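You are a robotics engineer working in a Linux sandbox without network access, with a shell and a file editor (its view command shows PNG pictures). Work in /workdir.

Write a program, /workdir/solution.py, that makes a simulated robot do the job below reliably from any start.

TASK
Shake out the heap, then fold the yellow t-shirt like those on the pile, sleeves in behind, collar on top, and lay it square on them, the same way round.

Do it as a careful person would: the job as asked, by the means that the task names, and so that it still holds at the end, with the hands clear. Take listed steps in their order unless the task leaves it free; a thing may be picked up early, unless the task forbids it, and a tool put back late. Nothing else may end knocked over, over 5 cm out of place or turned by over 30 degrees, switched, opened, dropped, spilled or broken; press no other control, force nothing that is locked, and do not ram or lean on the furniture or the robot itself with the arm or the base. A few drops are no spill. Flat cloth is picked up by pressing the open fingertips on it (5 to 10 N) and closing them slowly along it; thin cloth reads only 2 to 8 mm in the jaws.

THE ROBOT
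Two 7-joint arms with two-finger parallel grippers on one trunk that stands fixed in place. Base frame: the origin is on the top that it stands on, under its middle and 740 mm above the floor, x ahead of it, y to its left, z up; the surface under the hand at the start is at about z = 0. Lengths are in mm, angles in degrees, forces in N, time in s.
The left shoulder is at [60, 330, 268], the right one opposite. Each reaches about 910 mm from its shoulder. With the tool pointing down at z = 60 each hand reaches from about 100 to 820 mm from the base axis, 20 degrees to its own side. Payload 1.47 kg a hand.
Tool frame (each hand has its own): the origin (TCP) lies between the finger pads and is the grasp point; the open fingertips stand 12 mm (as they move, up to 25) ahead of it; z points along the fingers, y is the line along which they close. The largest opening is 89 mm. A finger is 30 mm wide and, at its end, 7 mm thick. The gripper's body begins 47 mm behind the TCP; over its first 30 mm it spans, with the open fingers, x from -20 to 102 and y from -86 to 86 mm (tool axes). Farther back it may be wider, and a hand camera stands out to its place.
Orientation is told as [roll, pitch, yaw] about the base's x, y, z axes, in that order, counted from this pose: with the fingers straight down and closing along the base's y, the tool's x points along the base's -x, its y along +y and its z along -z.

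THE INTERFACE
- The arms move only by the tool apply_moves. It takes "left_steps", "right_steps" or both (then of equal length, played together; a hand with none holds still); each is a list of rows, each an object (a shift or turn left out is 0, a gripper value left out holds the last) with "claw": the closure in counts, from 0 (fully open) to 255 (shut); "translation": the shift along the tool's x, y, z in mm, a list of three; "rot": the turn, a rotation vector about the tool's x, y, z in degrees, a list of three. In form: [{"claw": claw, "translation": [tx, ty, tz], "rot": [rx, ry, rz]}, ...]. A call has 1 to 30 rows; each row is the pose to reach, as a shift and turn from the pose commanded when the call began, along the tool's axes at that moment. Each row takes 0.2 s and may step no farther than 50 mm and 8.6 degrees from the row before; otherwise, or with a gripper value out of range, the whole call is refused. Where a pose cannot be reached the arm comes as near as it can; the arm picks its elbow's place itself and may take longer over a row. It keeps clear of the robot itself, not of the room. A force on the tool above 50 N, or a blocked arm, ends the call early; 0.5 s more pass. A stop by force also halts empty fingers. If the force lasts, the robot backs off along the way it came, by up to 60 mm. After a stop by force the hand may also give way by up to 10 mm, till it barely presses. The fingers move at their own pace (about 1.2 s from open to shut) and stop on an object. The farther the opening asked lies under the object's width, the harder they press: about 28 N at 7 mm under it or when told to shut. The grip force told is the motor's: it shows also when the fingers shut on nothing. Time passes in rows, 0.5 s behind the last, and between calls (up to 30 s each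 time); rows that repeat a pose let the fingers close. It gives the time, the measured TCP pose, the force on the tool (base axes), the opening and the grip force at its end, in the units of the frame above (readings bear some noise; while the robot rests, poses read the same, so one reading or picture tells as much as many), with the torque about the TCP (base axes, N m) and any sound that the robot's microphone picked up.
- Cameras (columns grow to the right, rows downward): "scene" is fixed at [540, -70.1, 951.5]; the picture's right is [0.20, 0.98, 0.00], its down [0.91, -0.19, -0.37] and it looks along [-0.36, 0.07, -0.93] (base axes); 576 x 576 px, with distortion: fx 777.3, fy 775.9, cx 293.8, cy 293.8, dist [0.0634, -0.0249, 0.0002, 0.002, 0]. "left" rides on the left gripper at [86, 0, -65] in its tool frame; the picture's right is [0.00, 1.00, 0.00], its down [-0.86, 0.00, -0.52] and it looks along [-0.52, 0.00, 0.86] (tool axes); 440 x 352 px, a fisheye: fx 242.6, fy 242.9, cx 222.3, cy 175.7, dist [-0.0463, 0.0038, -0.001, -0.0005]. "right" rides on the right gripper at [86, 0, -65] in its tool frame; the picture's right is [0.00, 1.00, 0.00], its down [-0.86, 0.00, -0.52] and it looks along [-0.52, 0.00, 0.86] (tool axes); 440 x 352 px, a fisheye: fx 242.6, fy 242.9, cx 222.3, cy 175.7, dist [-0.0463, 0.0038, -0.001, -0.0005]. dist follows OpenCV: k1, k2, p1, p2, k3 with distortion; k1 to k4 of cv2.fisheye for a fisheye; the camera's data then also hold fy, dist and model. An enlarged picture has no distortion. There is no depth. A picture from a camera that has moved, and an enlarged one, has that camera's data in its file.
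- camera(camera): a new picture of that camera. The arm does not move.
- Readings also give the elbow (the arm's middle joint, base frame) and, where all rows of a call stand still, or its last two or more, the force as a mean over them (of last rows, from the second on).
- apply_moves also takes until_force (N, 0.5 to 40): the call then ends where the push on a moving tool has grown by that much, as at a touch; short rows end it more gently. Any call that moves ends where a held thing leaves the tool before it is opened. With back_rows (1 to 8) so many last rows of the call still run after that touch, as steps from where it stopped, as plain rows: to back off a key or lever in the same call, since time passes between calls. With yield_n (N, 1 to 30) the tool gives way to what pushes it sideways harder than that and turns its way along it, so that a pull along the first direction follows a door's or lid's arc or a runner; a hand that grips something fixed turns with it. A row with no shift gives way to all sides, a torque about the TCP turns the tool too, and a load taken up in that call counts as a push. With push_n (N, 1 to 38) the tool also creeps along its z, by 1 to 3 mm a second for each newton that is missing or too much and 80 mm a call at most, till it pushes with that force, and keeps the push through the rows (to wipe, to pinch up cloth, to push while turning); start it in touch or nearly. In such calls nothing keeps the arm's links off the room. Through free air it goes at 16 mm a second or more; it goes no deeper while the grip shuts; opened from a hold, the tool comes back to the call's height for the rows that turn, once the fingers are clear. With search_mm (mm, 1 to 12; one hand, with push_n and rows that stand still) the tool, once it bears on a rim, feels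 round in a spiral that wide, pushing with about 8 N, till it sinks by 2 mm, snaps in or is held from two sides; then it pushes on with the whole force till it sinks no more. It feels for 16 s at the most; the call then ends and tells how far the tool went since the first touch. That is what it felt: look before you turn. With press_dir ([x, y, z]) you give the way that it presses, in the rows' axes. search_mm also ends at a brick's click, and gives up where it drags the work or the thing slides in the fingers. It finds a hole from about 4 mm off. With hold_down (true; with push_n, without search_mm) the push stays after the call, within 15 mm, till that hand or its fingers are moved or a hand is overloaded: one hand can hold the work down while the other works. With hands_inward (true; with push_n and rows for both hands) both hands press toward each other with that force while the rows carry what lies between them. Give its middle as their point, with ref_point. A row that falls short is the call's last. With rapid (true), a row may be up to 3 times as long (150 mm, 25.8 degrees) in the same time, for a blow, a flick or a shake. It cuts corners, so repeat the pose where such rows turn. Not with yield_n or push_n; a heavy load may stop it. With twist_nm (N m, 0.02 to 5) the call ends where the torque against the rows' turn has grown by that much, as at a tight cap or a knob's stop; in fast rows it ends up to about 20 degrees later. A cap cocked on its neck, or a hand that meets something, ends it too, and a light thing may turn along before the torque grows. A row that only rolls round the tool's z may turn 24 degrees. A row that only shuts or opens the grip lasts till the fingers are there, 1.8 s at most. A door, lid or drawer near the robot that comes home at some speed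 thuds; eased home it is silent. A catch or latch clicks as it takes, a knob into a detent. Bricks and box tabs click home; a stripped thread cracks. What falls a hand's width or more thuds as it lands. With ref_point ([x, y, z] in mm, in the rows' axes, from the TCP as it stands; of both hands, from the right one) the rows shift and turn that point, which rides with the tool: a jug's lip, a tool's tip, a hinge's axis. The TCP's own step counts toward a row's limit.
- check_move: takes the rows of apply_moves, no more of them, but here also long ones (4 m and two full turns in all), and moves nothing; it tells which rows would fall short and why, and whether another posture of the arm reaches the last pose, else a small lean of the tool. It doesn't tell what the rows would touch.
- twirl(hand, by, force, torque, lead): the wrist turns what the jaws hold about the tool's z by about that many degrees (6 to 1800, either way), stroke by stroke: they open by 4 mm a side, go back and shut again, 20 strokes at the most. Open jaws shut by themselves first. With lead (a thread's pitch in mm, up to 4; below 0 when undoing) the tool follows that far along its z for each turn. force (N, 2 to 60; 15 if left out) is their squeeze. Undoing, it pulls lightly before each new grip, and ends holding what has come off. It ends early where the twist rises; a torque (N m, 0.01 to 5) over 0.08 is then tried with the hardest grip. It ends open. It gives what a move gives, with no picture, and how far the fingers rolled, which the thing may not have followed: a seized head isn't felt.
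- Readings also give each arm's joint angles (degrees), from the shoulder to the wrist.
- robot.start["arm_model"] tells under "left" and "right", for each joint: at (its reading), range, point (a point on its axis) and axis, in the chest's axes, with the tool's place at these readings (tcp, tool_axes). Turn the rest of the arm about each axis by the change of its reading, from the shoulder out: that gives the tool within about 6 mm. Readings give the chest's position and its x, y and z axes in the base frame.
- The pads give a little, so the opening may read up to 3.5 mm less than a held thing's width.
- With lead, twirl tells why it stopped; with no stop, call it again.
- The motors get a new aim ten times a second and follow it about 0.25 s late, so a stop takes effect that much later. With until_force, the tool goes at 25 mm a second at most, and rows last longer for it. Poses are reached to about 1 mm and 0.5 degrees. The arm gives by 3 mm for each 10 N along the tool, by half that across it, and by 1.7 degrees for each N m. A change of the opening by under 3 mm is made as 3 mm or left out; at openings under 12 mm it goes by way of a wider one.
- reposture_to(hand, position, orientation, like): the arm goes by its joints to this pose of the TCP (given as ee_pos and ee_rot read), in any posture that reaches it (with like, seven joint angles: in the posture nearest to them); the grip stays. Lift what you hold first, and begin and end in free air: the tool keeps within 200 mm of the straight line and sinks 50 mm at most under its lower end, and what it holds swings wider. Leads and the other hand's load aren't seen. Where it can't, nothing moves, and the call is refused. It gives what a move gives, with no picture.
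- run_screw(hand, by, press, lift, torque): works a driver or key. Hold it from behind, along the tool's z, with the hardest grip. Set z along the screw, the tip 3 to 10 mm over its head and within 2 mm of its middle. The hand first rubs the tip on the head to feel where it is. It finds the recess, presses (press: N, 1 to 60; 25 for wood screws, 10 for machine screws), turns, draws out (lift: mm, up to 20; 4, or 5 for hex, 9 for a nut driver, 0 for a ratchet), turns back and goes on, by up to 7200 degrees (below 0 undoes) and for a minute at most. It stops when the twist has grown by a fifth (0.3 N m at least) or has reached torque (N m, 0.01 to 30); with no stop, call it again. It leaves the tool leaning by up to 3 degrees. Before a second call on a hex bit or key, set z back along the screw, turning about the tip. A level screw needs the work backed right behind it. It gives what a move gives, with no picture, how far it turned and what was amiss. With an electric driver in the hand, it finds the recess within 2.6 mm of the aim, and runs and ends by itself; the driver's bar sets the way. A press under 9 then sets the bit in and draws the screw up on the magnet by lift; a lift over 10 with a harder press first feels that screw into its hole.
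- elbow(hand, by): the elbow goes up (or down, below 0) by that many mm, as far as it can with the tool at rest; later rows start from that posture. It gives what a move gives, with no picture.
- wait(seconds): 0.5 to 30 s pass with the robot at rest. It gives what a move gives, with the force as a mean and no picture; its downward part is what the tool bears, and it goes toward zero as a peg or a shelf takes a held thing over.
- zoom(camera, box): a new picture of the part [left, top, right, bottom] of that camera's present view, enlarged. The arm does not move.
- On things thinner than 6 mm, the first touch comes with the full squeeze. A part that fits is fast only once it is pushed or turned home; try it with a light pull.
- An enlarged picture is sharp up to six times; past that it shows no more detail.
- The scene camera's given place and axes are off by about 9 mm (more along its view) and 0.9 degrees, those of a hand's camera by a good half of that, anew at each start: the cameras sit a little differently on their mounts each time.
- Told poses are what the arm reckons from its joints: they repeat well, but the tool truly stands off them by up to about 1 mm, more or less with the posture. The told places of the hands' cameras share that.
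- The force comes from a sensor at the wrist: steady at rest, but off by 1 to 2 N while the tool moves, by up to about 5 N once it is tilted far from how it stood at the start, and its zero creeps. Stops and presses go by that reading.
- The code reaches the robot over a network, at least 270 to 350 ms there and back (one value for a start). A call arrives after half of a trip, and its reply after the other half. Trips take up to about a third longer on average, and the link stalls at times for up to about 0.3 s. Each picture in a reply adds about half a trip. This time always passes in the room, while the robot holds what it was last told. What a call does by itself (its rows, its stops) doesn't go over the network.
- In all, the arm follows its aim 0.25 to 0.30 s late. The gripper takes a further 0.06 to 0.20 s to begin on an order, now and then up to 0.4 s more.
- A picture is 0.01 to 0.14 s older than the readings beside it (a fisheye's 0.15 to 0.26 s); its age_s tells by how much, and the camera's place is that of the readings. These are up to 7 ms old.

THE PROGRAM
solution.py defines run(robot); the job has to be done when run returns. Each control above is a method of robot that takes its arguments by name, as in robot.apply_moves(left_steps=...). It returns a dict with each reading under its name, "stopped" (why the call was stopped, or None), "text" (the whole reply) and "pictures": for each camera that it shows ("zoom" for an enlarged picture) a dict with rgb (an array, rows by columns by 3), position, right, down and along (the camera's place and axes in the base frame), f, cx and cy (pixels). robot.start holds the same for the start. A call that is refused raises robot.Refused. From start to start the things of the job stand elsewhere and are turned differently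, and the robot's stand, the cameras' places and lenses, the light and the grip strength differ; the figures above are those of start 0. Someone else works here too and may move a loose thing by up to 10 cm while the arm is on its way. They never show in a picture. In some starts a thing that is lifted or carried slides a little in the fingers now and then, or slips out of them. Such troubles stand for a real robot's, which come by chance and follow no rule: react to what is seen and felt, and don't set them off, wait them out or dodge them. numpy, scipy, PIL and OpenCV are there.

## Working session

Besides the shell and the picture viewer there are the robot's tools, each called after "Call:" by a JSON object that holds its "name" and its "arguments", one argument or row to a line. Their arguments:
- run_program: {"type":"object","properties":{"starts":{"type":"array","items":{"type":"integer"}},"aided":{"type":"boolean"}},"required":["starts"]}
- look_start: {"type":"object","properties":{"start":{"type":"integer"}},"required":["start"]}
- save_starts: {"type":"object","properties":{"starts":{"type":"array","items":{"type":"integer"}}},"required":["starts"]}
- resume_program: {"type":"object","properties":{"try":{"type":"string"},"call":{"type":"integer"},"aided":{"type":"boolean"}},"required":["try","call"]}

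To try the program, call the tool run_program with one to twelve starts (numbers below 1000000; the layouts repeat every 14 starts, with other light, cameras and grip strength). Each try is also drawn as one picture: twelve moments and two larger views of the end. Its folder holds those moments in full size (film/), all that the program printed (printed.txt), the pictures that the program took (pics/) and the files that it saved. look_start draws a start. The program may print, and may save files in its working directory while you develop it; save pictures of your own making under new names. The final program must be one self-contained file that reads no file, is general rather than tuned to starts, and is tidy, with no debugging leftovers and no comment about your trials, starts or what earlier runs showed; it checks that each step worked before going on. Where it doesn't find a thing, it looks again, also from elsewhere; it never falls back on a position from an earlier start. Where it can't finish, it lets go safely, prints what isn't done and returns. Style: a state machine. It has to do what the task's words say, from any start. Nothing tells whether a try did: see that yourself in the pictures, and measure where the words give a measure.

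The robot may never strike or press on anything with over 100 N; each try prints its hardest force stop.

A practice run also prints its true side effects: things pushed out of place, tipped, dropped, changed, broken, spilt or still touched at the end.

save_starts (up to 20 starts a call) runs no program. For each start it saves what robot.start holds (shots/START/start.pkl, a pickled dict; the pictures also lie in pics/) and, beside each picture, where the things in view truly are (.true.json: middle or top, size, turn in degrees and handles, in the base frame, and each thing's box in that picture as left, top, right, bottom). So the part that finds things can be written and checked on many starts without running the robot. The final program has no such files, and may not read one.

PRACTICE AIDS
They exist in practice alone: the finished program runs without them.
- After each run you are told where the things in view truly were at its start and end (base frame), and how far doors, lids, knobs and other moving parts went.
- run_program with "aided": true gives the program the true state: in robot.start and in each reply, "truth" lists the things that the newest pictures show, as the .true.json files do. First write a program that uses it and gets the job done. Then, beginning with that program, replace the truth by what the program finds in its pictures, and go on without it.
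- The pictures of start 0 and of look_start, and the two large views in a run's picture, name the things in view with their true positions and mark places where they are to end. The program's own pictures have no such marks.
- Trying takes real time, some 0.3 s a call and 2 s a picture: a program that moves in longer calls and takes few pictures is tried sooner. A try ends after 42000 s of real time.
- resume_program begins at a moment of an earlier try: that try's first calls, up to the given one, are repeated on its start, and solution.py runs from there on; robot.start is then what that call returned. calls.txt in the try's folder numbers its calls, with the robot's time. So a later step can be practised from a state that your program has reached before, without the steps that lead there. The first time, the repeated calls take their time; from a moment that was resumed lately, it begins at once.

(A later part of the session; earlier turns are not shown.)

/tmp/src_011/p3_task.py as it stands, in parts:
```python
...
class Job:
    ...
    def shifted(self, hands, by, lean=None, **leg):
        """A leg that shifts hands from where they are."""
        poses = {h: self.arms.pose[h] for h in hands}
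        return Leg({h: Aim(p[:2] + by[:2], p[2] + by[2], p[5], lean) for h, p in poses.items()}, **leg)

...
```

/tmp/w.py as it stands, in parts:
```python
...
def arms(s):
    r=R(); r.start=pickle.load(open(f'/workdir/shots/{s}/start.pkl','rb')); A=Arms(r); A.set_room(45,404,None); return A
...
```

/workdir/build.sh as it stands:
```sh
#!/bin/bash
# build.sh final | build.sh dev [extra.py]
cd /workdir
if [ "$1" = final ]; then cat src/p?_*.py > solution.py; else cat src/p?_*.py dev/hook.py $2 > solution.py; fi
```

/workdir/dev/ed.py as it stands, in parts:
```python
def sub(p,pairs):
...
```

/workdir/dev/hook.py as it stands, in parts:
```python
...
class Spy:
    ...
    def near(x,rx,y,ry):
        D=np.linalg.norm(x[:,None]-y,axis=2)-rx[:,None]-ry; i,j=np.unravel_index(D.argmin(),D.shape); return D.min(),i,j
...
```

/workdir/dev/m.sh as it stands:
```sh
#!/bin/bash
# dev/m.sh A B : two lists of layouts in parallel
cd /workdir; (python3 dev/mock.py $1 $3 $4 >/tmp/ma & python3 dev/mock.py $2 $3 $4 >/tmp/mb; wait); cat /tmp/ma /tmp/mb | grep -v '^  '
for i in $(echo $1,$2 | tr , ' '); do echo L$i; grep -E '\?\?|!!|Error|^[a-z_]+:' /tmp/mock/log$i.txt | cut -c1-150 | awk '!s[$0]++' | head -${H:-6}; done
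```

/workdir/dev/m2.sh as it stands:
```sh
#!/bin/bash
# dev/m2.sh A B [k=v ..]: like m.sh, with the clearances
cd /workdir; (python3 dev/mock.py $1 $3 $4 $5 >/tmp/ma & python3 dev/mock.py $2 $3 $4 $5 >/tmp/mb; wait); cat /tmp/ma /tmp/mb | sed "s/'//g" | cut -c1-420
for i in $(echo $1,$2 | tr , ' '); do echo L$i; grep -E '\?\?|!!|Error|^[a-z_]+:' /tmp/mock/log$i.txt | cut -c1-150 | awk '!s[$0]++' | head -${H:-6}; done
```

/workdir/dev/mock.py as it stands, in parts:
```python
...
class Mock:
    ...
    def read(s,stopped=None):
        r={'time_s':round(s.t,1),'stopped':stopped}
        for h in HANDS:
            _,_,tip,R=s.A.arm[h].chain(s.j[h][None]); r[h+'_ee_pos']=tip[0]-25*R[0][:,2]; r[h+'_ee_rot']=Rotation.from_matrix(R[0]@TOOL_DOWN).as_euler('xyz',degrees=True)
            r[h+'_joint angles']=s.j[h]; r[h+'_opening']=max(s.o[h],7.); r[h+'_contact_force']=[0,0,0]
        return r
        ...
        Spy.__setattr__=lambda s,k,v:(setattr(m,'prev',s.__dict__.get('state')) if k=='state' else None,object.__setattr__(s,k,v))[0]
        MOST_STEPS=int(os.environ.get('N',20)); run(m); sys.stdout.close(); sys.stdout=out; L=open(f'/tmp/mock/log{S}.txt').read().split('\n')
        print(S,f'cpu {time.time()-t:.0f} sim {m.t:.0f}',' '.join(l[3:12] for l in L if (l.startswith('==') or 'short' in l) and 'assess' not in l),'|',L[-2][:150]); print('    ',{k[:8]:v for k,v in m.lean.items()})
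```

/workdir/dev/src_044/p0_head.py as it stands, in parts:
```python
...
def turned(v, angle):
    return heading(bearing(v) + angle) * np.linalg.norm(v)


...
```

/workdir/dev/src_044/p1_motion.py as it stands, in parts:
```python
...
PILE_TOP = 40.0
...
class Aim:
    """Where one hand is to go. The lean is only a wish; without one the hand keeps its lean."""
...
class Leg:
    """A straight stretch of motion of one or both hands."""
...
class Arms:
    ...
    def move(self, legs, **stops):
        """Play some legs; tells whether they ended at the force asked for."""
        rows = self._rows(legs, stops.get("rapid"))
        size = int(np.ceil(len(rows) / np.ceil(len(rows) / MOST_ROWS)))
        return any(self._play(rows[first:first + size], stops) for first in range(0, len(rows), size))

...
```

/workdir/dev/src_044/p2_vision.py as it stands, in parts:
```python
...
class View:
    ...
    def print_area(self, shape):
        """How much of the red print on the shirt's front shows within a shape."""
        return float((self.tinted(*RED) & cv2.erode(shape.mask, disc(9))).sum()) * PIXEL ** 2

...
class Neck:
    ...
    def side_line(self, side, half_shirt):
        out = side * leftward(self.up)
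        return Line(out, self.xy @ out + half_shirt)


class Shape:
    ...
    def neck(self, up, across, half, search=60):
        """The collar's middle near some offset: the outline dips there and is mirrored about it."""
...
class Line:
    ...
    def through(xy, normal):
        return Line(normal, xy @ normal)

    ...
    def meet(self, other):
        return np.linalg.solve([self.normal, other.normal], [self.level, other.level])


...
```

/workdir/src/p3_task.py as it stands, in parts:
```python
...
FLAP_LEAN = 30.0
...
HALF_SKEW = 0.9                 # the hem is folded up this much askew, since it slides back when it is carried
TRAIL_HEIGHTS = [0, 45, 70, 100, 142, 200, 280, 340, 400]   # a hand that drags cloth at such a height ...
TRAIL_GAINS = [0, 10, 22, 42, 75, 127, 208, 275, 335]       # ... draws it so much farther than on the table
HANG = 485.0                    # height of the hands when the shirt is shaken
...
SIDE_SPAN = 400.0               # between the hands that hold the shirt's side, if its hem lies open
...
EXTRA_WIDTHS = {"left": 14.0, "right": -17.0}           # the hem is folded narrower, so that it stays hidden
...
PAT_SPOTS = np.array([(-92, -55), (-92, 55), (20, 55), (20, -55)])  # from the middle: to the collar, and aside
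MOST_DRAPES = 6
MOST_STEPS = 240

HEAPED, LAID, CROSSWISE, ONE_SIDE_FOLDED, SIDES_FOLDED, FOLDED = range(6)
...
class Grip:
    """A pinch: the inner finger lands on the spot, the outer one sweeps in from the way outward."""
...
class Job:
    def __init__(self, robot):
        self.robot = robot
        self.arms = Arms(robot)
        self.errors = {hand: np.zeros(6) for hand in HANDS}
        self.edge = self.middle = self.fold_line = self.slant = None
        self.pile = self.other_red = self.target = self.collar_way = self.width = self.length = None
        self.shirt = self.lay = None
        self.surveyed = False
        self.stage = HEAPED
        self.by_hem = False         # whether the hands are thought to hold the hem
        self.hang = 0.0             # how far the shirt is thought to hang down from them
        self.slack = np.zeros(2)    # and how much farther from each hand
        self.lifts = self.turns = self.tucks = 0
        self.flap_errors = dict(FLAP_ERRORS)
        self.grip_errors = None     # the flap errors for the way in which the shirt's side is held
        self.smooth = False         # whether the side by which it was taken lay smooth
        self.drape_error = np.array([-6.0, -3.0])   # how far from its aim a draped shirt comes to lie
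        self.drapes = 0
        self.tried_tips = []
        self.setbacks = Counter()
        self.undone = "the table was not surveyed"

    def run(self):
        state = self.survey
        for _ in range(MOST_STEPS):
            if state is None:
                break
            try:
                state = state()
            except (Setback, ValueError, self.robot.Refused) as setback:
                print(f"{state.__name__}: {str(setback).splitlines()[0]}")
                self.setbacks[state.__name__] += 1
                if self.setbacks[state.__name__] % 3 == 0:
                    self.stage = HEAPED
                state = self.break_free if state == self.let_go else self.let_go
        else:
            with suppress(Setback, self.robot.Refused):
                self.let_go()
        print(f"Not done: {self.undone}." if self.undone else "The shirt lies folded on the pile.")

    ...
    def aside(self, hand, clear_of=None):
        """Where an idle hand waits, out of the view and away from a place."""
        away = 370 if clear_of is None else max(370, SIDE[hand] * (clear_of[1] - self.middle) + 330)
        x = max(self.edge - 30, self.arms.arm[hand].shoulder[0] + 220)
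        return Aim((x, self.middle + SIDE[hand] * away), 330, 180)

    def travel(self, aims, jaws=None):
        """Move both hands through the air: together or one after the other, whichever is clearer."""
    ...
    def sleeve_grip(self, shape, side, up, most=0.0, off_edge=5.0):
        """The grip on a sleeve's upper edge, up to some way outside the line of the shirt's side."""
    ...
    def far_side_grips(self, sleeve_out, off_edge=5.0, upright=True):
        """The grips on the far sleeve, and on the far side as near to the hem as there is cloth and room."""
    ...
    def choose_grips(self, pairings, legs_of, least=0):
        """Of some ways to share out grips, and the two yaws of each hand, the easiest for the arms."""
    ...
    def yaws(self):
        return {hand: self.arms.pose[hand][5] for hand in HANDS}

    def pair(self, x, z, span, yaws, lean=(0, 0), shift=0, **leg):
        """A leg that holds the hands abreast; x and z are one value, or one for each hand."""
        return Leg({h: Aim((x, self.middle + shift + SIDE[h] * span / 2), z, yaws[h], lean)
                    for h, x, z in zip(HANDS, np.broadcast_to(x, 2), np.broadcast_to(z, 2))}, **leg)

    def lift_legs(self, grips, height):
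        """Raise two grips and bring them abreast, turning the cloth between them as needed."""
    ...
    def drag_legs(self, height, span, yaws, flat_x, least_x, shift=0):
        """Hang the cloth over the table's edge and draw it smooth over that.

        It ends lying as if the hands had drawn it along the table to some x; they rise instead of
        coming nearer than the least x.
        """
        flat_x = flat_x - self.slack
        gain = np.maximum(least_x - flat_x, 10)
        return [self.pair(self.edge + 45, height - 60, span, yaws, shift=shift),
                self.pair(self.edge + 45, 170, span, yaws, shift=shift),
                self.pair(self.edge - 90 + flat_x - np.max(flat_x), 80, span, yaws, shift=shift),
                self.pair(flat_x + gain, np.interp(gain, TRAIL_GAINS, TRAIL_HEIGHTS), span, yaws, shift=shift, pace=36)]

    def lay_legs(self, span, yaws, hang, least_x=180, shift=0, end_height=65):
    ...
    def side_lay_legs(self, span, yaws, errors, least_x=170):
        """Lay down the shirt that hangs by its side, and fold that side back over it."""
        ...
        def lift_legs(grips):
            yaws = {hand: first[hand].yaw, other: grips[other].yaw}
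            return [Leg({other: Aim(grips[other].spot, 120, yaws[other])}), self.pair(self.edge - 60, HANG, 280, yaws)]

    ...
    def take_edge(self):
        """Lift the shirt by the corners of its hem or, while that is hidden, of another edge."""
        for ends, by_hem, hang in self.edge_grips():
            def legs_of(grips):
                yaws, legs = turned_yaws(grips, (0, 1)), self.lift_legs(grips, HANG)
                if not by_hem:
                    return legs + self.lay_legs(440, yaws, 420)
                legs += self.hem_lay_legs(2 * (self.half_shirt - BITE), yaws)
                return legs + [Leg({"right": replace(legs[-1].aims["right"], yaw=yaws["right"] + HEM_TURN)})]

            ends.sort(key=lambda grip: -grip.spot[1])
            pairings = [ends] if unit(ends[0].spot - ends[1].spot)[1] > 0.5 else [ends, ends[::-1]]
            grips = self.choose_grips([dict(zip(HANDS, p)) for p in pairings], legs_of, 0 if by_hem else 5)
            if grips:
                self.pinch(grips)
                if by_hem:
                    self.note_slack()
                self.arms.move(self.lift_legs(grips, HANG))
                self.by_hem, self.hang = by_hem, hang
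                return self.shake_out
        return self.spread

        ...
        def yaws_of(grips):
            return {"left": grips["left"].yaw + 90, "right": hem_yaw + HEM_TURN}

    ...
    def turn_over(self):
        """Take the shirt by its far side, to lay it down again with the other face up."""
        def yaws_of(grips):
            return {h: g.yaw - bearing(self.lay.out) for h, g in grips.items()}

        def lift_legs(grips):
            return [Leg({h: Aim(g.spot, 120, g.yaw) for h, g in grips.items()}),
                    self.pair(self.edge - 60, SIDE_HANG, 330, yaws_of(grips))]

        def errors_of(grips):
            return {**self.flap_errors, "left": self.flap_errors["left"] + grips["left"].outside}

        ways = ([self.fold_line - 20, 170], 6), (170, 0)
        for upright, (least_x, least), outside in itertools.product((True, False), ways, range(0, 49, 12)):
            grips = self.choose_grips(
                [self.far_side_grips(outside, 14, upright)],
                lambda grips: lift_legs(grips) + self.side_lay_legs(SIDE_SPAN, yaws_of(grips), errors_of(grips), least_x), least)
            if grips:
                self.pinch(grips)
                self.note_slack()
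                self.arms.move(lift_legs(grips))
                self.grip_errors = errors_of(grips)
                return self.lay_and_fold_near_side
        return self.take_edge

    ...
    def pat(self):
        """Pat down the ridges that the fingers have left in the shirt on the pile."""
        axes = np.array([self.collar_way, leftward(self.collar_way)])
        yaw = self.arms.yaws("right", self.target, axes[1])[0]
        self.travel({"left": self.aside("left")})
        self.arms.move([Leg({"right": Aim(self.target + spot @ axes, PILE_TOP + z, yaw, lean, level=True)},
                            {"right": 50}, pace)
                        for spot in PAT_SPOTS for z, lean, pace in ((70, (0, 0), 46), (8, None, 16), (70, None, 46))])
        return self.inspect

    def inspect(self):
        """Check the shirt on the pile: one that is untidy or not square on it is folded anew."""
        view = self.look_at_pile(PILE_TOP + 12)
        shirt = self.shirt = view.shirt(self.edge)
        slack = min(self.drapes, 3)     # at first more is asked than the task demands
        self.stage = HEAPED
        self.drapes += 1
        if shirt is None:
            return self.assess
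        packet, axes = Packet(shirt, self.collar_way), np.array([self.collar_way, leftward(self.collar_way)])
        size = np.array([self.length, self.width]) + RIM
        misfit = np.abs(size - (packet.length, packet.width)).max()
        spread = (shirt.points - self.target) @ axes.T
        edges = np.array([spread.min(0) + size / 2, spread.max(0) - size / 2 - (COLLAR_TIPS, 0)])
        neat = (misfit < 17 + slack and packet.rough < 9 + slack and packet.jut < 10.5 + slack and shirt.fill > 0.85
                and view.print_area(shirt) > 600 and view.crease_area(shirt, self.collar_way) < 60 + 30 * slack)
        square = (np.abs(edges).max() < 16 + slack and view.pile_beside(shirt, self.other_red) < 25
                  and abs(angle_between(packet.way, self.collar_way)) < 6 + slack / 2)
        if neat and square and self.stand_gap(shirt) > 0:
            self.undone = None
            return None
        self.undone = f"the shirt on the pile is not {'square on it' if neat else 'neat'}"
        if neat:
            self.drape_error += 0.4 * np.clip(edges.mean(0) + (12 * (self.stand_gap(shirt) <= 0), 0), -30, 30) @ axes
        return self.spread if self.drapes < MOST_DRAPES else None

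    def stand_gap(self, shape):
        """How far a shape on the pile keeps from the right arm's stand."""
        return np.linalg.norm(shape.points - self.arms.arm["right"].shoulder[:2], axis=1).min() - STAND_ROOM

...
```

```bash
cd /workdir && for s in 044_start301 044_start302 043_start287 043_start288 043_start291; do echo $s; grep -E "check|short |insp " runs/$s/log.txt | cut -c1-220; done; DX=-24 DY=-12 H=3 N=22 dev/m2.sh 0f,7,3 4,8f,11
```

```text
044_start301
   #111 check left hand would fall short: row 8 (row 8: the arm would meet the other arm; short by 5.0 mm and 3.0 degrees; another posture of the arm reaches the last pose)
   #112 check left hand would fall short: row 7, 8 (row 7: the arm would meet the other arm; short by 18.0 mm and 3.0 degrees; another posture of the arm reaches the last pose)
   #113 check every row is in reach
   short 60 [[-10, -45, 98, -21, 11, 98], [-34, -46, 98, -21, 11, 98], [-33, -46, 98, -21, 11, 98], [-32, -45, 98, -21, 11, 98], [-40, -45, 98, -21, 11, 98]]
   insp size 244 218 rough 6 jut 4 fill 0.91 print 1544 edges fold 1 collar -4 sides 2 -2 ang 2.5 red 3 crease 142 spread
044_start302
   #90 check every row is in reach
   short 80 [[-7, -55, 89, -20, 13, 90], [-24, -46, 89, -20, 13, 90], [-23, -46, 89, -20, 13, 90], [-22, -46, 89, -20, 13, 90], [-21, -46, 89, -20, 13, 90]]
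   insp size 252 216 rough 5 jut 4 fill 0.89 print 1508 edges fold -7 collar -6 sides 2 -3 ang 0.0 red 3 crease 252 spread
   #214 check left hand would fall short: row 7, 8 (row 7: the arm would meet the other arm; short by 18.0 mm and 3.0 degrees; another posture of the arm reaches the last pose)
   #215 check left hand would fall short: row 8 (row 8: the arm would meet the other arm; short by 11.0 mm and 0.0 degrees; another posture of the arm reaches the last pose)
   #216 check left hand would fall short: row 7 (row 7: the arm would meet the other arm; short by 10.0 mm and 2.0 degrees; another posture of the arm reaches the last pose)
   #217 check every row is in reach
   short 70 [[-8, -54, 90, -20, 13, 90], [-24, -53, 90, -20, 13, 90], [-24, -53, 90, -20, 13, 90], [-23, -45, 90, -20, 13, 90], [-22, -45, 90, -20, 13, 90]]
   insp size 244 220 rough 6 jut 6 fill 0.90 print 1667 edges fold -1 collar -8 sides 0 0 ang -1.5 red 3 crease 20 None
043_start287
   #109 check left hand would fall short: row 7, 8 (row 7: the arm would meet the other arm; short by 34.0 mm and 6.0 degrees; no clear posture reaches the last pose from here; it does with the tool turned by [-23.
   #110 check left hand would fall short: row 7, 8, 9 (row 7: the arm would meet the other arm; short by 21.0 mm and 3.0 degrees; another posture of the arm reaches the last pose)
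   #111 check left hand would fall short: row 7, 8 (row 7: the arm would meet the other arm; short by 14.0 mm and 1.0 degrees; no clear posture reaches the last pose from here; it does with the tool turned by [-24.
   #112 check every row is in reach
   short 70 [[-10, -44, 97, -21, 11, 97], [-26, -45, 97, -21, 3, 97], [-25, -45, 97, -21, 11, 97], [-24, -37, 97, -21, 11, 97], [-24, -37, 97, -21, 11, 97]]
   insp size 253 225 rough 4 flare 13 fill 0.89 print 1726 edges fold -4 collar -3 sides -0 3 ang 0.0 red 3 crease 0 None
043_start288
   #94 check every row is in reach
   short 40 [[-8, -54, 88, -19, 14, 88], [-33, -45, 88, -19, 14, 88], [-33, -45, 88, -19, 14, 88], [-32, -46, 88, -19, 14, 88], [-31, -46, 88, -19, 14, 88]]
   insp size 238 225 rough 6 flare 14 fill 0.86 print 1825 edges fold 13 collar 3 sides 1 5 ang -0.2 red 3 crease 0 None
043_start291
   #134 check every row is in reach
   short 40 [[-8, -55, 93, -20, 12, 273], [-33, -46, 93, -20, 12, 273], [-32, -46, 93, -20, 12, 273], [-31, -46, 93, -20, 12, 273], [-30, -46, 93, -20, 12, 273]]
   insp size 243 224 rough 4 flare 16 fill 0.89 print 1742 edges fold 12 collar 6 sides 3 4 ang -0.2 red 3 crease 0 lay_again
   #149 check every row is in reach
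   short 40 [[0, -48, 93, -20, 12, 273], [-16, -46, 93, -20, 12, 273], [-16, -46, 93, -20, 12, 273], [-23, -46, 93, -20, 12, 273], [-30, -46, 93, -20, 12, 273]]
   insp size 250 226 rough 5 flare 25 fill 0.88 print 1604 edges fold 10 collar 11 sides -12 -9 ang -0.6 red 3 crease 0 lay_again
   #166 check every row is in reach
   short 40 [[0, -50, 93, -20, 12, 273], [-16, -48, 93, -20, 12, 273], [-16, -48, 93, -20, 12, 273], [-23, -48, 93, -20, 12, 273], [-30, -48, 93, -20, 12, 273]]
   insp size 252 235 rough 8 flare 21 fill 0.87 print 1676 edges fold 7 collar 10 sides -9 4 ang 1.3 red 3 crease 11 spread
   #254 check left hand would fall short: row 8 (row 8: the arm would meet the other arm; short by 9.0 mm and 6.0 degrees; another posture of the arm reaches the last pose)
   #255 check left hand would fall short: row 7 (row 7: the arm would meet the other arm; short by 10.0 mm and 2.0 degrees; another posture of the arm reaches the last pose)
   #256 check every row is in reach
   short 60 [[0, -48, 94, -21, 12, 94], [-24, -55, 94, -21, 12, 94], [-23, -55, 94, -21, 12, 94], [-22, -47, 94, -21, 12, 94], [-21, -47, 94, -21, 12, 94]]
   insp size 251 214 rough 5 flare 5 fill 0.90 print 1652 edges fold -3 collar -3 sides 8 1 ang 1.5 red 3 crease 0 None
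0f cpu 52 sim 291 survey spread shake_out take_edge shake_out take_slee lay_and_f turn_over lay_and_f fold_far_ fold_in_h carry short 40  pat inspect spread let_go | Not done: the shirt is not folded and laid on the pile.
     {survey: [99, 40, 12, 17, 14], assess: [31, 23, 20, 15, 21], spread: [85, 19, 21, 26, 15], shake_ou: [89, 23, 18, 24, 23], take_edg: [99, 16, 33, 19, 11], take_sle: [12, 46, 19, 25, 25], lay_and_: [99, 16, 19, 27, 38], turn_ove: [99, 12, 26, 12, 7], fold_far: [88, 36, -2, 29, 22], fold_in_: [4, 13, 32, 24, 26], carry: [14, 20, 10, 44, 24], pat: [43, 68, 19, 25, 11], inspect: [99, 85, 17, 3, 11], let_go: [48, 60,
7 cpu 51 sim 292 survey spread shake_out take_edge shake_out take_slee lay_and_f turn_over lay_and_f fold_far_ fold_in_h carry short 40  pat inspect spread let_go | Not done: the shirt is not folded and laid on the pile.
     {survey: [99, 99, 27, 14, 14], assess: [11, 28, 26, 17, 35], spread: [10, 31, 21, 31, 14], shake_ou: [99, 31, 15, 19, 40], take_edg: [99, 45, 45, 13, 0], take_sle: [16, 40, 39, 35, 5], lay_and_: [91, 27, 30, 33, 39], turn_ove: [99, 45, 45, 12, 0], fold_far: [87, 45, 25, 22, 22], fold_in_: [15, 17, 33, 24, 28], carry: [9, 11, 11, 61, 24], pat: [44, 56, 20, 38, 7], inspect: [99, 99, 21, 0, 7], let_go: [47, 88, 19,
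3 cpu 42 sim 281 survey spread shake_out take_edge shake_out take_slee lay_and_f turn_over lay_and_f fold_far_ fold_in_h carry short 40  pat inspect spread let_go | Not done: the shirt is not folded and laid on the pile.
     {survey: [99, 99, 24, 27, 14], assess: [15, 18, 19, 31, 30], spread: [99, 44, 23, 14, 13], shake_ou: [99, 21, 17, 38, 18], take_edg: [99, 45, 45, 13, 0], take_sle: [13, 29, 24, 14, 7], lay_and_: [99, 17, 43, 39, 30], turn_ove: [99, 45, 45, 12, 0], fold_far: [99, 29, 28, 22, 14], fold_in_: [11, 30, 16, 33, 23], carry: [15, 19, 9, 39, 44], pat: [53, 99, 25, 16, 12], inspect: [99, 99, 19, 0, 10], let_go: [94, 42, 2
4 cpu 45 sim 279 survey spread shake_out take_edge shake_out take_slee lay_and_f turn_over lay_and_f fold_far_ fold_in_h carry short 40  pat inspect spread let_go | Not done: the shirt is not folded and laid on the pile.
     {survey: [99, 99, 28, 14, 14], assess: [15, 19, 21, 40, 16], spread: [99, 44, 22, 14, 6], shake_ou: [99, 18, 18, 45, 17], take_edg: [99, 45, 45, 13, 0], take_sle: [12, 31, 20, 14, 7], lay_and_: [99, 15, 35, 41, 29], turn_ove: [99, 45, 45, 12, 0], fold_far: [99, 32, 19, 22, 22], fold_in_: [11, 30, 20, 38, 23], carry: [16, 15, 11, 42, 39], pat: [43, 99, 24, 18, 15], inspect: [99, 99, 21, 0, 10], let_go: [94, 34, 2
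8f cpu 55 sim 311 survey spread shake_out take_edge shake_out take_slee lay_and_f turn_over lay_and_f fold_far_ fold_in_h carry short 40  pat inspect spread let_go | Not done: the shirt is not folded and laid on the pile.
     {survey: [99, 99, 22, 14, 14], assess: [11, 13, 22, 25, 36], spread: [51, 44, 21, 22, 14], shake_ou: [99, 25, 14, 19, 40], take_edg: [99, 45, 45, 13, 0], take_sle: [19, 45, 26, 14, 8], lay_and_: [91, 27, 32, 33, 39], turn_ove: [99, 45, 45, 12, 0], fold_far: [99, 25, 21, 22, 11], fold_in_: [15, 17, 33, 25, 27], carry: [14, 17, 17, 60, 24], pat: [39, 21, 24, 54, 7], inspect: [99, 99, 36, 0, 7], let_go: [87, 89, 56
11 cpu 43 sim 293 survey spread shake_out take_edge shake_out take_slee lay_and_f turn_over lay_and_f fold_far_ fold_in_h carry short 40  pat inspect spread let_go | Not done: the shirt is not folded and laid on the pile.
     {survey: [99, 99, 27, 14, 14], assess: [11, 28, 28, 17, 35], spread: [12, 39, 20, 27, 14], shake_ou: [99, 31, 17, 20, 40], take_edg: [99, 45, 45, 13, 0], take_sle: [16, 40, 38, 35, 5], lay_and_: [90, 27, 30, 33, 39], turn_ove: [99, 45, 45, 12, 0], fold_far: [99, 26, 35, 22, 11], fold_in_: [15, 18, 33, 24, 27], carry: [13, 17, 16, 55, 25], pat: [57, 50, 26, 43, 7], inspect: [99, 99, 48, 0, 7], let_go: [84, 89, 19
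L0f
   ?? best between -10 (22,17) leg 0 L[276, -251, 193, -8, -32, 247] R[190, -276, 140, -16, 0, 180]
   ?? best between -14 (21,17) leg 0 L[276, -251, 193, -24, -24, 112] R[190, -276, 140, -16, 0, 180]
   ?? best between 2 (21,22) leg 0 L[297, -300, 110, 0, -24, 90] R[145, -276, 118, -16, 16, 105]
L7
L3
L4
L8f
   ?? best between -7 (21,1) leg 0 L[164, -309, 110, -9, -39, 77] R[424, -637, 330, 0, 0, 180]
   ?? best between -5 (22,1) leg 0 L[164, -309, 110, -10, -43, 257] R[424, -637, 330, 0, 0, 180]
   ?? best right own -11 (22,1) leg 0 L[424, 345, 330, 0, 0, 180] R[164, -309, 110, -12, -55, 257]
L11
```

```bash
cd /workdir && ./build.sh final && awk 'length>116{print FILENAME":"FNR": "length": "$0}' src/*.py; python3 - <<'E'
import re,ast
s=open('/workdir/solution.py').read(); t=ast.parse(s)
names=set()
for n in ast.walk(t):
    if isinstance(n,(ast.FunctionDef,ast.ClassDef)): names.add(n.name)
    if isinstance(n,ast.Name) and isinstance(n.ctx,ast.Store): names.add(n.id)
    if isinstance(n,ast.Attribute) and isinstance(n.ctx,ast.Store): names.add(n.attr)
    if isinstance(n,ast.arg): names.add(n.arg)
loads={n.id for n in ast.walk(t) if isinstance(n,ast.Name) and isinstance(n.ctx,ast.Load)}|{n.attr for n in ast.walk(t) if isinstance(n,ast.Attribute) and isinstance(n.ctx,ast.Load)}
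print(names-loads)
for f in ast.walk(t):
    if isinstance(f,ast.FunctionDef):
        st={n.id for n in ast.walk(f) if isinstance(n,ast.Name) and isinstance(n.ctx,ast.Store)}|{a.arg for a in f.args.args}
        ld={n.id for n in ast.walk(f) if isinstance(n,ast.Name) and isinstance(n.ctx,ast.Load)}
        if st-ld-{'_','self'}: print(f.name,st-ld)
E
```

```text
src/p3_task.py:253: 117:                 return Grip(spot, up, loop=40 - 0.4 * loose, twist=-70 - 0.6 * loose, smooths=False, outside=outside)
src/p3_task.py:339: 120:                 self.pair(flat_x + gain, np.interp(gain, TRAIL_GAINS, TRAIL_HEIGHTS), span, yaws, shift=shift, pace=36)]
src/p3_task.py:433: 124:         if self.stage == SIDES_FOLDED and self.tucks < 2 and 12 < lay.beyond < 90 and lay.widths["right"] < self.width + 15:
src/p3_task.py:442: 118:             if (lay.near.rough < 13 and lay.taper < 5 and abs(2 * lay.collar - self.width - EXTRA_WIDTHS["left"]) < 24
src/p3_task.py:535: 119:             return [Leg({other: Aim(grips[other].spot, 120, yaws[other])}), self.pair(self.edge - 60, HANG, 280, yaws)]
src/p3_task.py:556: 117:             ends = [self.sleeve_grip(self.shirt, neck.side_line(side, self.half_shirt), neck.up) for side in (1, -1)]
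src/p3_task.py:663: 129:                 lambda grips: lift_legs(grips) + self.side_lay_legs(SIDE_SPAN, yaws_of(grips), errors_of(grips), least_x), least)
src/p3_task.py:720: 119:         middle = lay.near.shifted(-self.width / 2).meet(Line(lay.axis, lay.top + 9 - max(lay.length / 2, self.length)))
src/p3_task.py:724: 122:         for smooths, lean, least in ((True, FLAP_LEAN, 3), (True, 15, 3), (False, 15, 2), (False, 0, -2), (False, 0, -8)):
src/p3_task.py:779: 118:                         for spot in PAT_SPOTS for z, lean, pace in ((70, (0, 0), 46), (8, None, 16), (70, None, 46))])
src/p3_task.py:805: 117:             self.drape_error += 0.4 * np.clip(edges.mean(0) + (12 * (self.stand_gap(shirt) <= 0), 0), -30, 30) @ axes
{'__init__', '_'}
```

```bash
cd /workdir && python3 - <<'E'
exec(open('dev/ed.py').read())
sub('p3_task.py',[
("""                return Grip(spot, up, loop=40 - 0.4 * loose, twist=-70 - 0.6 * loose, smooths=False, outside=outside)
""","""                return Grip(spot, up, loop=40 - 0.4 * loose, twist=-70 - 0.6 * loose,
                            smooths=False, outside=outside)
"""),
("""        return [self.pair(self.edge + 45, height - 60, span, yaws, shift=shift),
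                self.pair(self.edge + 45, 170, span, yaws, shift=shift),
                self.pair(self.edge - 90 + flat_x - np.max(flat_x), 80, span, yaws, shift=shift),
                self.pair(flat_x + gain, np.interp(gain, TRAIL_GAINS, TRAIL_HEIGHTS), span, yaws, shift=shift, pace=36)]
""","""        rise = np.interp(gain, TRAIL_GAINS, TRAIL_HEIGHTS)
        return [self.pair(self.edge + 45, height - 60, span, yaws, shift=shift),
                self.pair(self.edge + 45, 170, span, yaws, shift=shift),
                self.pair(self.edge - 90 + flat_x - flat_x.max(), 80, span, yaws, shift=shift),
                self.pair(flat_x + gain, rise, span, yaws, shift=shift, pace=36)]
"""),
("""        if self.stage == SIDES_FOLDED and self.tucks < 2 and 12 < lay.beyond < 90 and lay.widths["right"] < self.width + 15:
""","""        if (self.stage == SIDES_FOLDED and self.tucks < 2 and 12 < lay.beyond < 90
                and lay.widths["right"] < self.width + 15):
"""),
("""            if (lay.near.rough < 13 and lay.taper < 5 and abs(2 * lay.collar - self.width - EXTRA_WIDTHS["left"]) < 24
                    and lay.beyond > 30 and view.print_area(self.shirt) < 150):
""","""            collar_centred = abs(2 * lay.collar - self.width - EXTRA_WIDTHS["left"]) < 24
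            back_up = view.print_area(self.shirt) < 150
            if collar_centred and back_up and lay.near.rough < 13 and lay.taper < 5 and lay.beyond > 30:
"""),
("""            return [Leg({other: Aim(grips[other].spot, 120, yaws[other])}), self.pair(self.edge - 60, HANG, 280, yaws)]
""","""            return [Leg({other: Aim(grips[other].spot, 120, yaws[other])}),
                    self.pair(self.edge - 60, HANG, 280, yaws)]
"""),
("""            ends = [self.sleeve_grip(self.shirt, neck.side_line(side, self.half_shirt), neck.up) for side in (1, -1)]
""","""            ends = [self.sleeve_grip(self.shirt, neck.side_line(side, self.half_shirt), neck.up)
                    for side in (1, -1)]
"""),
("""        ways = ([self.fold_line - 20, 170], 6), (170, 0)
""","""        def legs_of(grips):
            return lift_legs(grips) + self.side_lay_legs(SIDE_SPAN, yaws_of(grips), errors_of(grips), least_x)

        ways = ([self.fold_line - 20, 170], 6), (170, 0)
"""),
("""            grips = self.choose_grips(
                [self.far_side_grips(outside, 14, upright)],
                lambda grips: lift_legs(grips) + self.side_lay_legs(SIDE_SPAN, yaws_of(grips), errors_of(grips), least_x), least)
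""","""            grips = self.choose_grips([self.far_side_grips(outside, 14, upright)], legs_of, least)
"""),
("""        middle = lay.near.shifted(-self.width / 2).meet(Line(lay.axis, lay.top + 9 - max(lay.length / 2, self.length)))
        line = Line.through(middle, turned(-lay.axis, HALF_SKEW))
""","""        waist = Line(lay.axis, lay.top + 9 - max(lay.length / 2, self.length))
        line = Line.through(lay.near.shifted(-self.width / 2).meet(waist), turned(-lay.axis, HALF_SKEW))
"""),
("""        for smooths, lean, least in ((True, FLAP_LEAN, 3), (True, 15, 3), (False, 15, 2), (False, 0, -2), (False, 0, -8)):
""","""        ways = (True, FLAP_LEAN, 3), (True, 15, 3), (False, 15, 2), (False, 0, -2), (False, 0, -8)
        for smooths, lean, least in ways:
"""),
("""        self.travel({"left": self.aside("left")})
        self.arms.move([Leg({"right": Aim(self.target + spot @ axes, PILE_TOP + z, yaw, lean, level=True)},
                            {"right": 50}, pace)
                        for spot in PAT_SPOTS for z, lean, pace in ((70, (0, 0), 46), (8, None, 16), (70, None, 46))])
""","""        down_and_up = (70, (0, 0), 46), (8, None, 16), (70, None, 46)
        self.travel({"left": self.aside("left")})
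        self.arms.move([Leg({"right": Aim(self.target + spot @ axes, PILE_TOP + z, yaw, lean, level=True)},
                            {"right": 50}, pace) for spot in PAT_SPOTS for z, lean, pace in down_and_up])
"""),
("""        if neat and square and self.stand_gap(shirt) > 0:
""","""        at_stand = self.stand_gap(shirt) <= 0
        if neat and square and not at_stand:
"""),
("(12 * (self.stand_gap(shirt) <= 0), 0)","(12 * at_stand, 0)"),
("return self.spread if self.drapes < MOST_DRAPES else None","return self.spread if self.steps_left > STEPS_TO_REFOLD else None"),
("MOST_DRAPES = 6\nMOST_STEPS = 240\n","MOST_STEPS = 300\nSTEPS_TO_REFOLD = 70\n"),
("""        self.drapes = 0
""","""        self.drapes = 0
        self.steps_left = MOST_STEPS
"""),
(("        for _ in range(MOST_STEPS):","            try:\n                state = state()"),"""        while state and self.steps_left:
            self.steps_left -= 1
"""),
("""        else:
            with suppress(Setback, self.robot.Refused):
""","""        if state:
            with suppress(Setback, self.robot.Refused):
"""),
])
E
./build.sh dev; N=100 timeout 200 python3 dev/mock.py 4 MOST_STEPS=22 | cut -c1-600; sed -i 's/MOST_STEPS=int/STEPS_TO_REFOLD=0; MOST_STEPS=int/' dev/mock.py; DX=-24 DY=-12 H=3 N=22 dev/m2.sh 0f 7 | cut -c1-250
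```

```text
4 cpu 27 sim 352 survey spread shake_out take_edge shake_out take_slee lay_and_f turn_over lay_and_f fold_far_ fold_in_h carry short 40  pat inspect spread shake_out take_edge shake_out take_slee lay_and_f | Not done: dev time limit.
     {'survey': [99, 99, 28, 14, 14], 'assess': [16, 19, 21, 40, 22], 'spread': [99, 44, 22, 14, 13], 'shake_ou': [99, 18, 18, 45, 23], 'take_edg': [99, 45, 45, 13, 0], 'take_sle': [12, 31, 20, 14, 24], 'lay_and_': [99, 15, 34, 41, 29], 'turn_ove': [99, 45, 45, 12, 0], 'fold_far': [99, 26, 41, 22, 22], 'fold_in_': [12, 30, 22, 33, 19], 'carry': [12, 15, 11, 42, 39], 'pat': [40, 99, 24, 18, 15], 'inspect': [99, 99, 21, 0, 10]}
0f cpu 46 sim 291 survey spread shake_out take_edge shake_out take_slee lay_and_f turn_over lay_and_f fold_far_ fold_in_h carry short 40  pat inspect spread let_go | Not done: the shirt is not folded and laid on the pile.
     {survey: [99, 40, 12, 17, 14], assess: [31, 23, 20, 15, 21], spread: [85, 19, 21, 26, 15], shake_ou: [89, 23, 18, 24, 23], take_edg: [99, 16, 33, 19, 11], take_sle: [12, 46, 19, 25, 25], lay_and_: [99, 16, 19, 27, 38], turn_ove: [99, 12, 26, 12,
7 cpu 44 sim 292 survey spread shake_out take_edge shake_out take_slee lay_and_f turn_over lay_and_f fold_far_ fold_in_h carry short 40  pat inspect spread let_go | Not done: the shirt is not folded and laid on the pile.
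     {survey: [99, 99, 27, 14, 14], assess: [11, 28, 26, 17, 35], spread: [10, 31, 21, 31, 14], shake_ou: [99, 31, 15, 19, 40], take_edg: [99, 45, 45, 13, 0], take_sle: [16, 40, 39, 35, 5], lay_and_: [91, 27, 30, 33, 39], turn_ove: [99, 45, 45, 12, 0
L0f
   ?? best between -10 (22,17) leg 0 L[276, -251, 193, -8, -32, 247] R[190, -276, 140, -16, 0, 180]
   ?? best between -14 (21,17) leg 0 L[276, -251, 193, -24, -24, 112] R[190, -276, 140, -16, 0, 180]
   ?? best between 2 (21,22) leg 0 L[297, -300, 110, 0, -24, 90] R[145, -276, 118, -16, 16, 105]
L7
```

```bash
cd /workdir && ./build.sh final && rm -rf dev/src_045 && cp -r src dev/src_045 && python3 -c "import solution"
```

```text
(no output)
```

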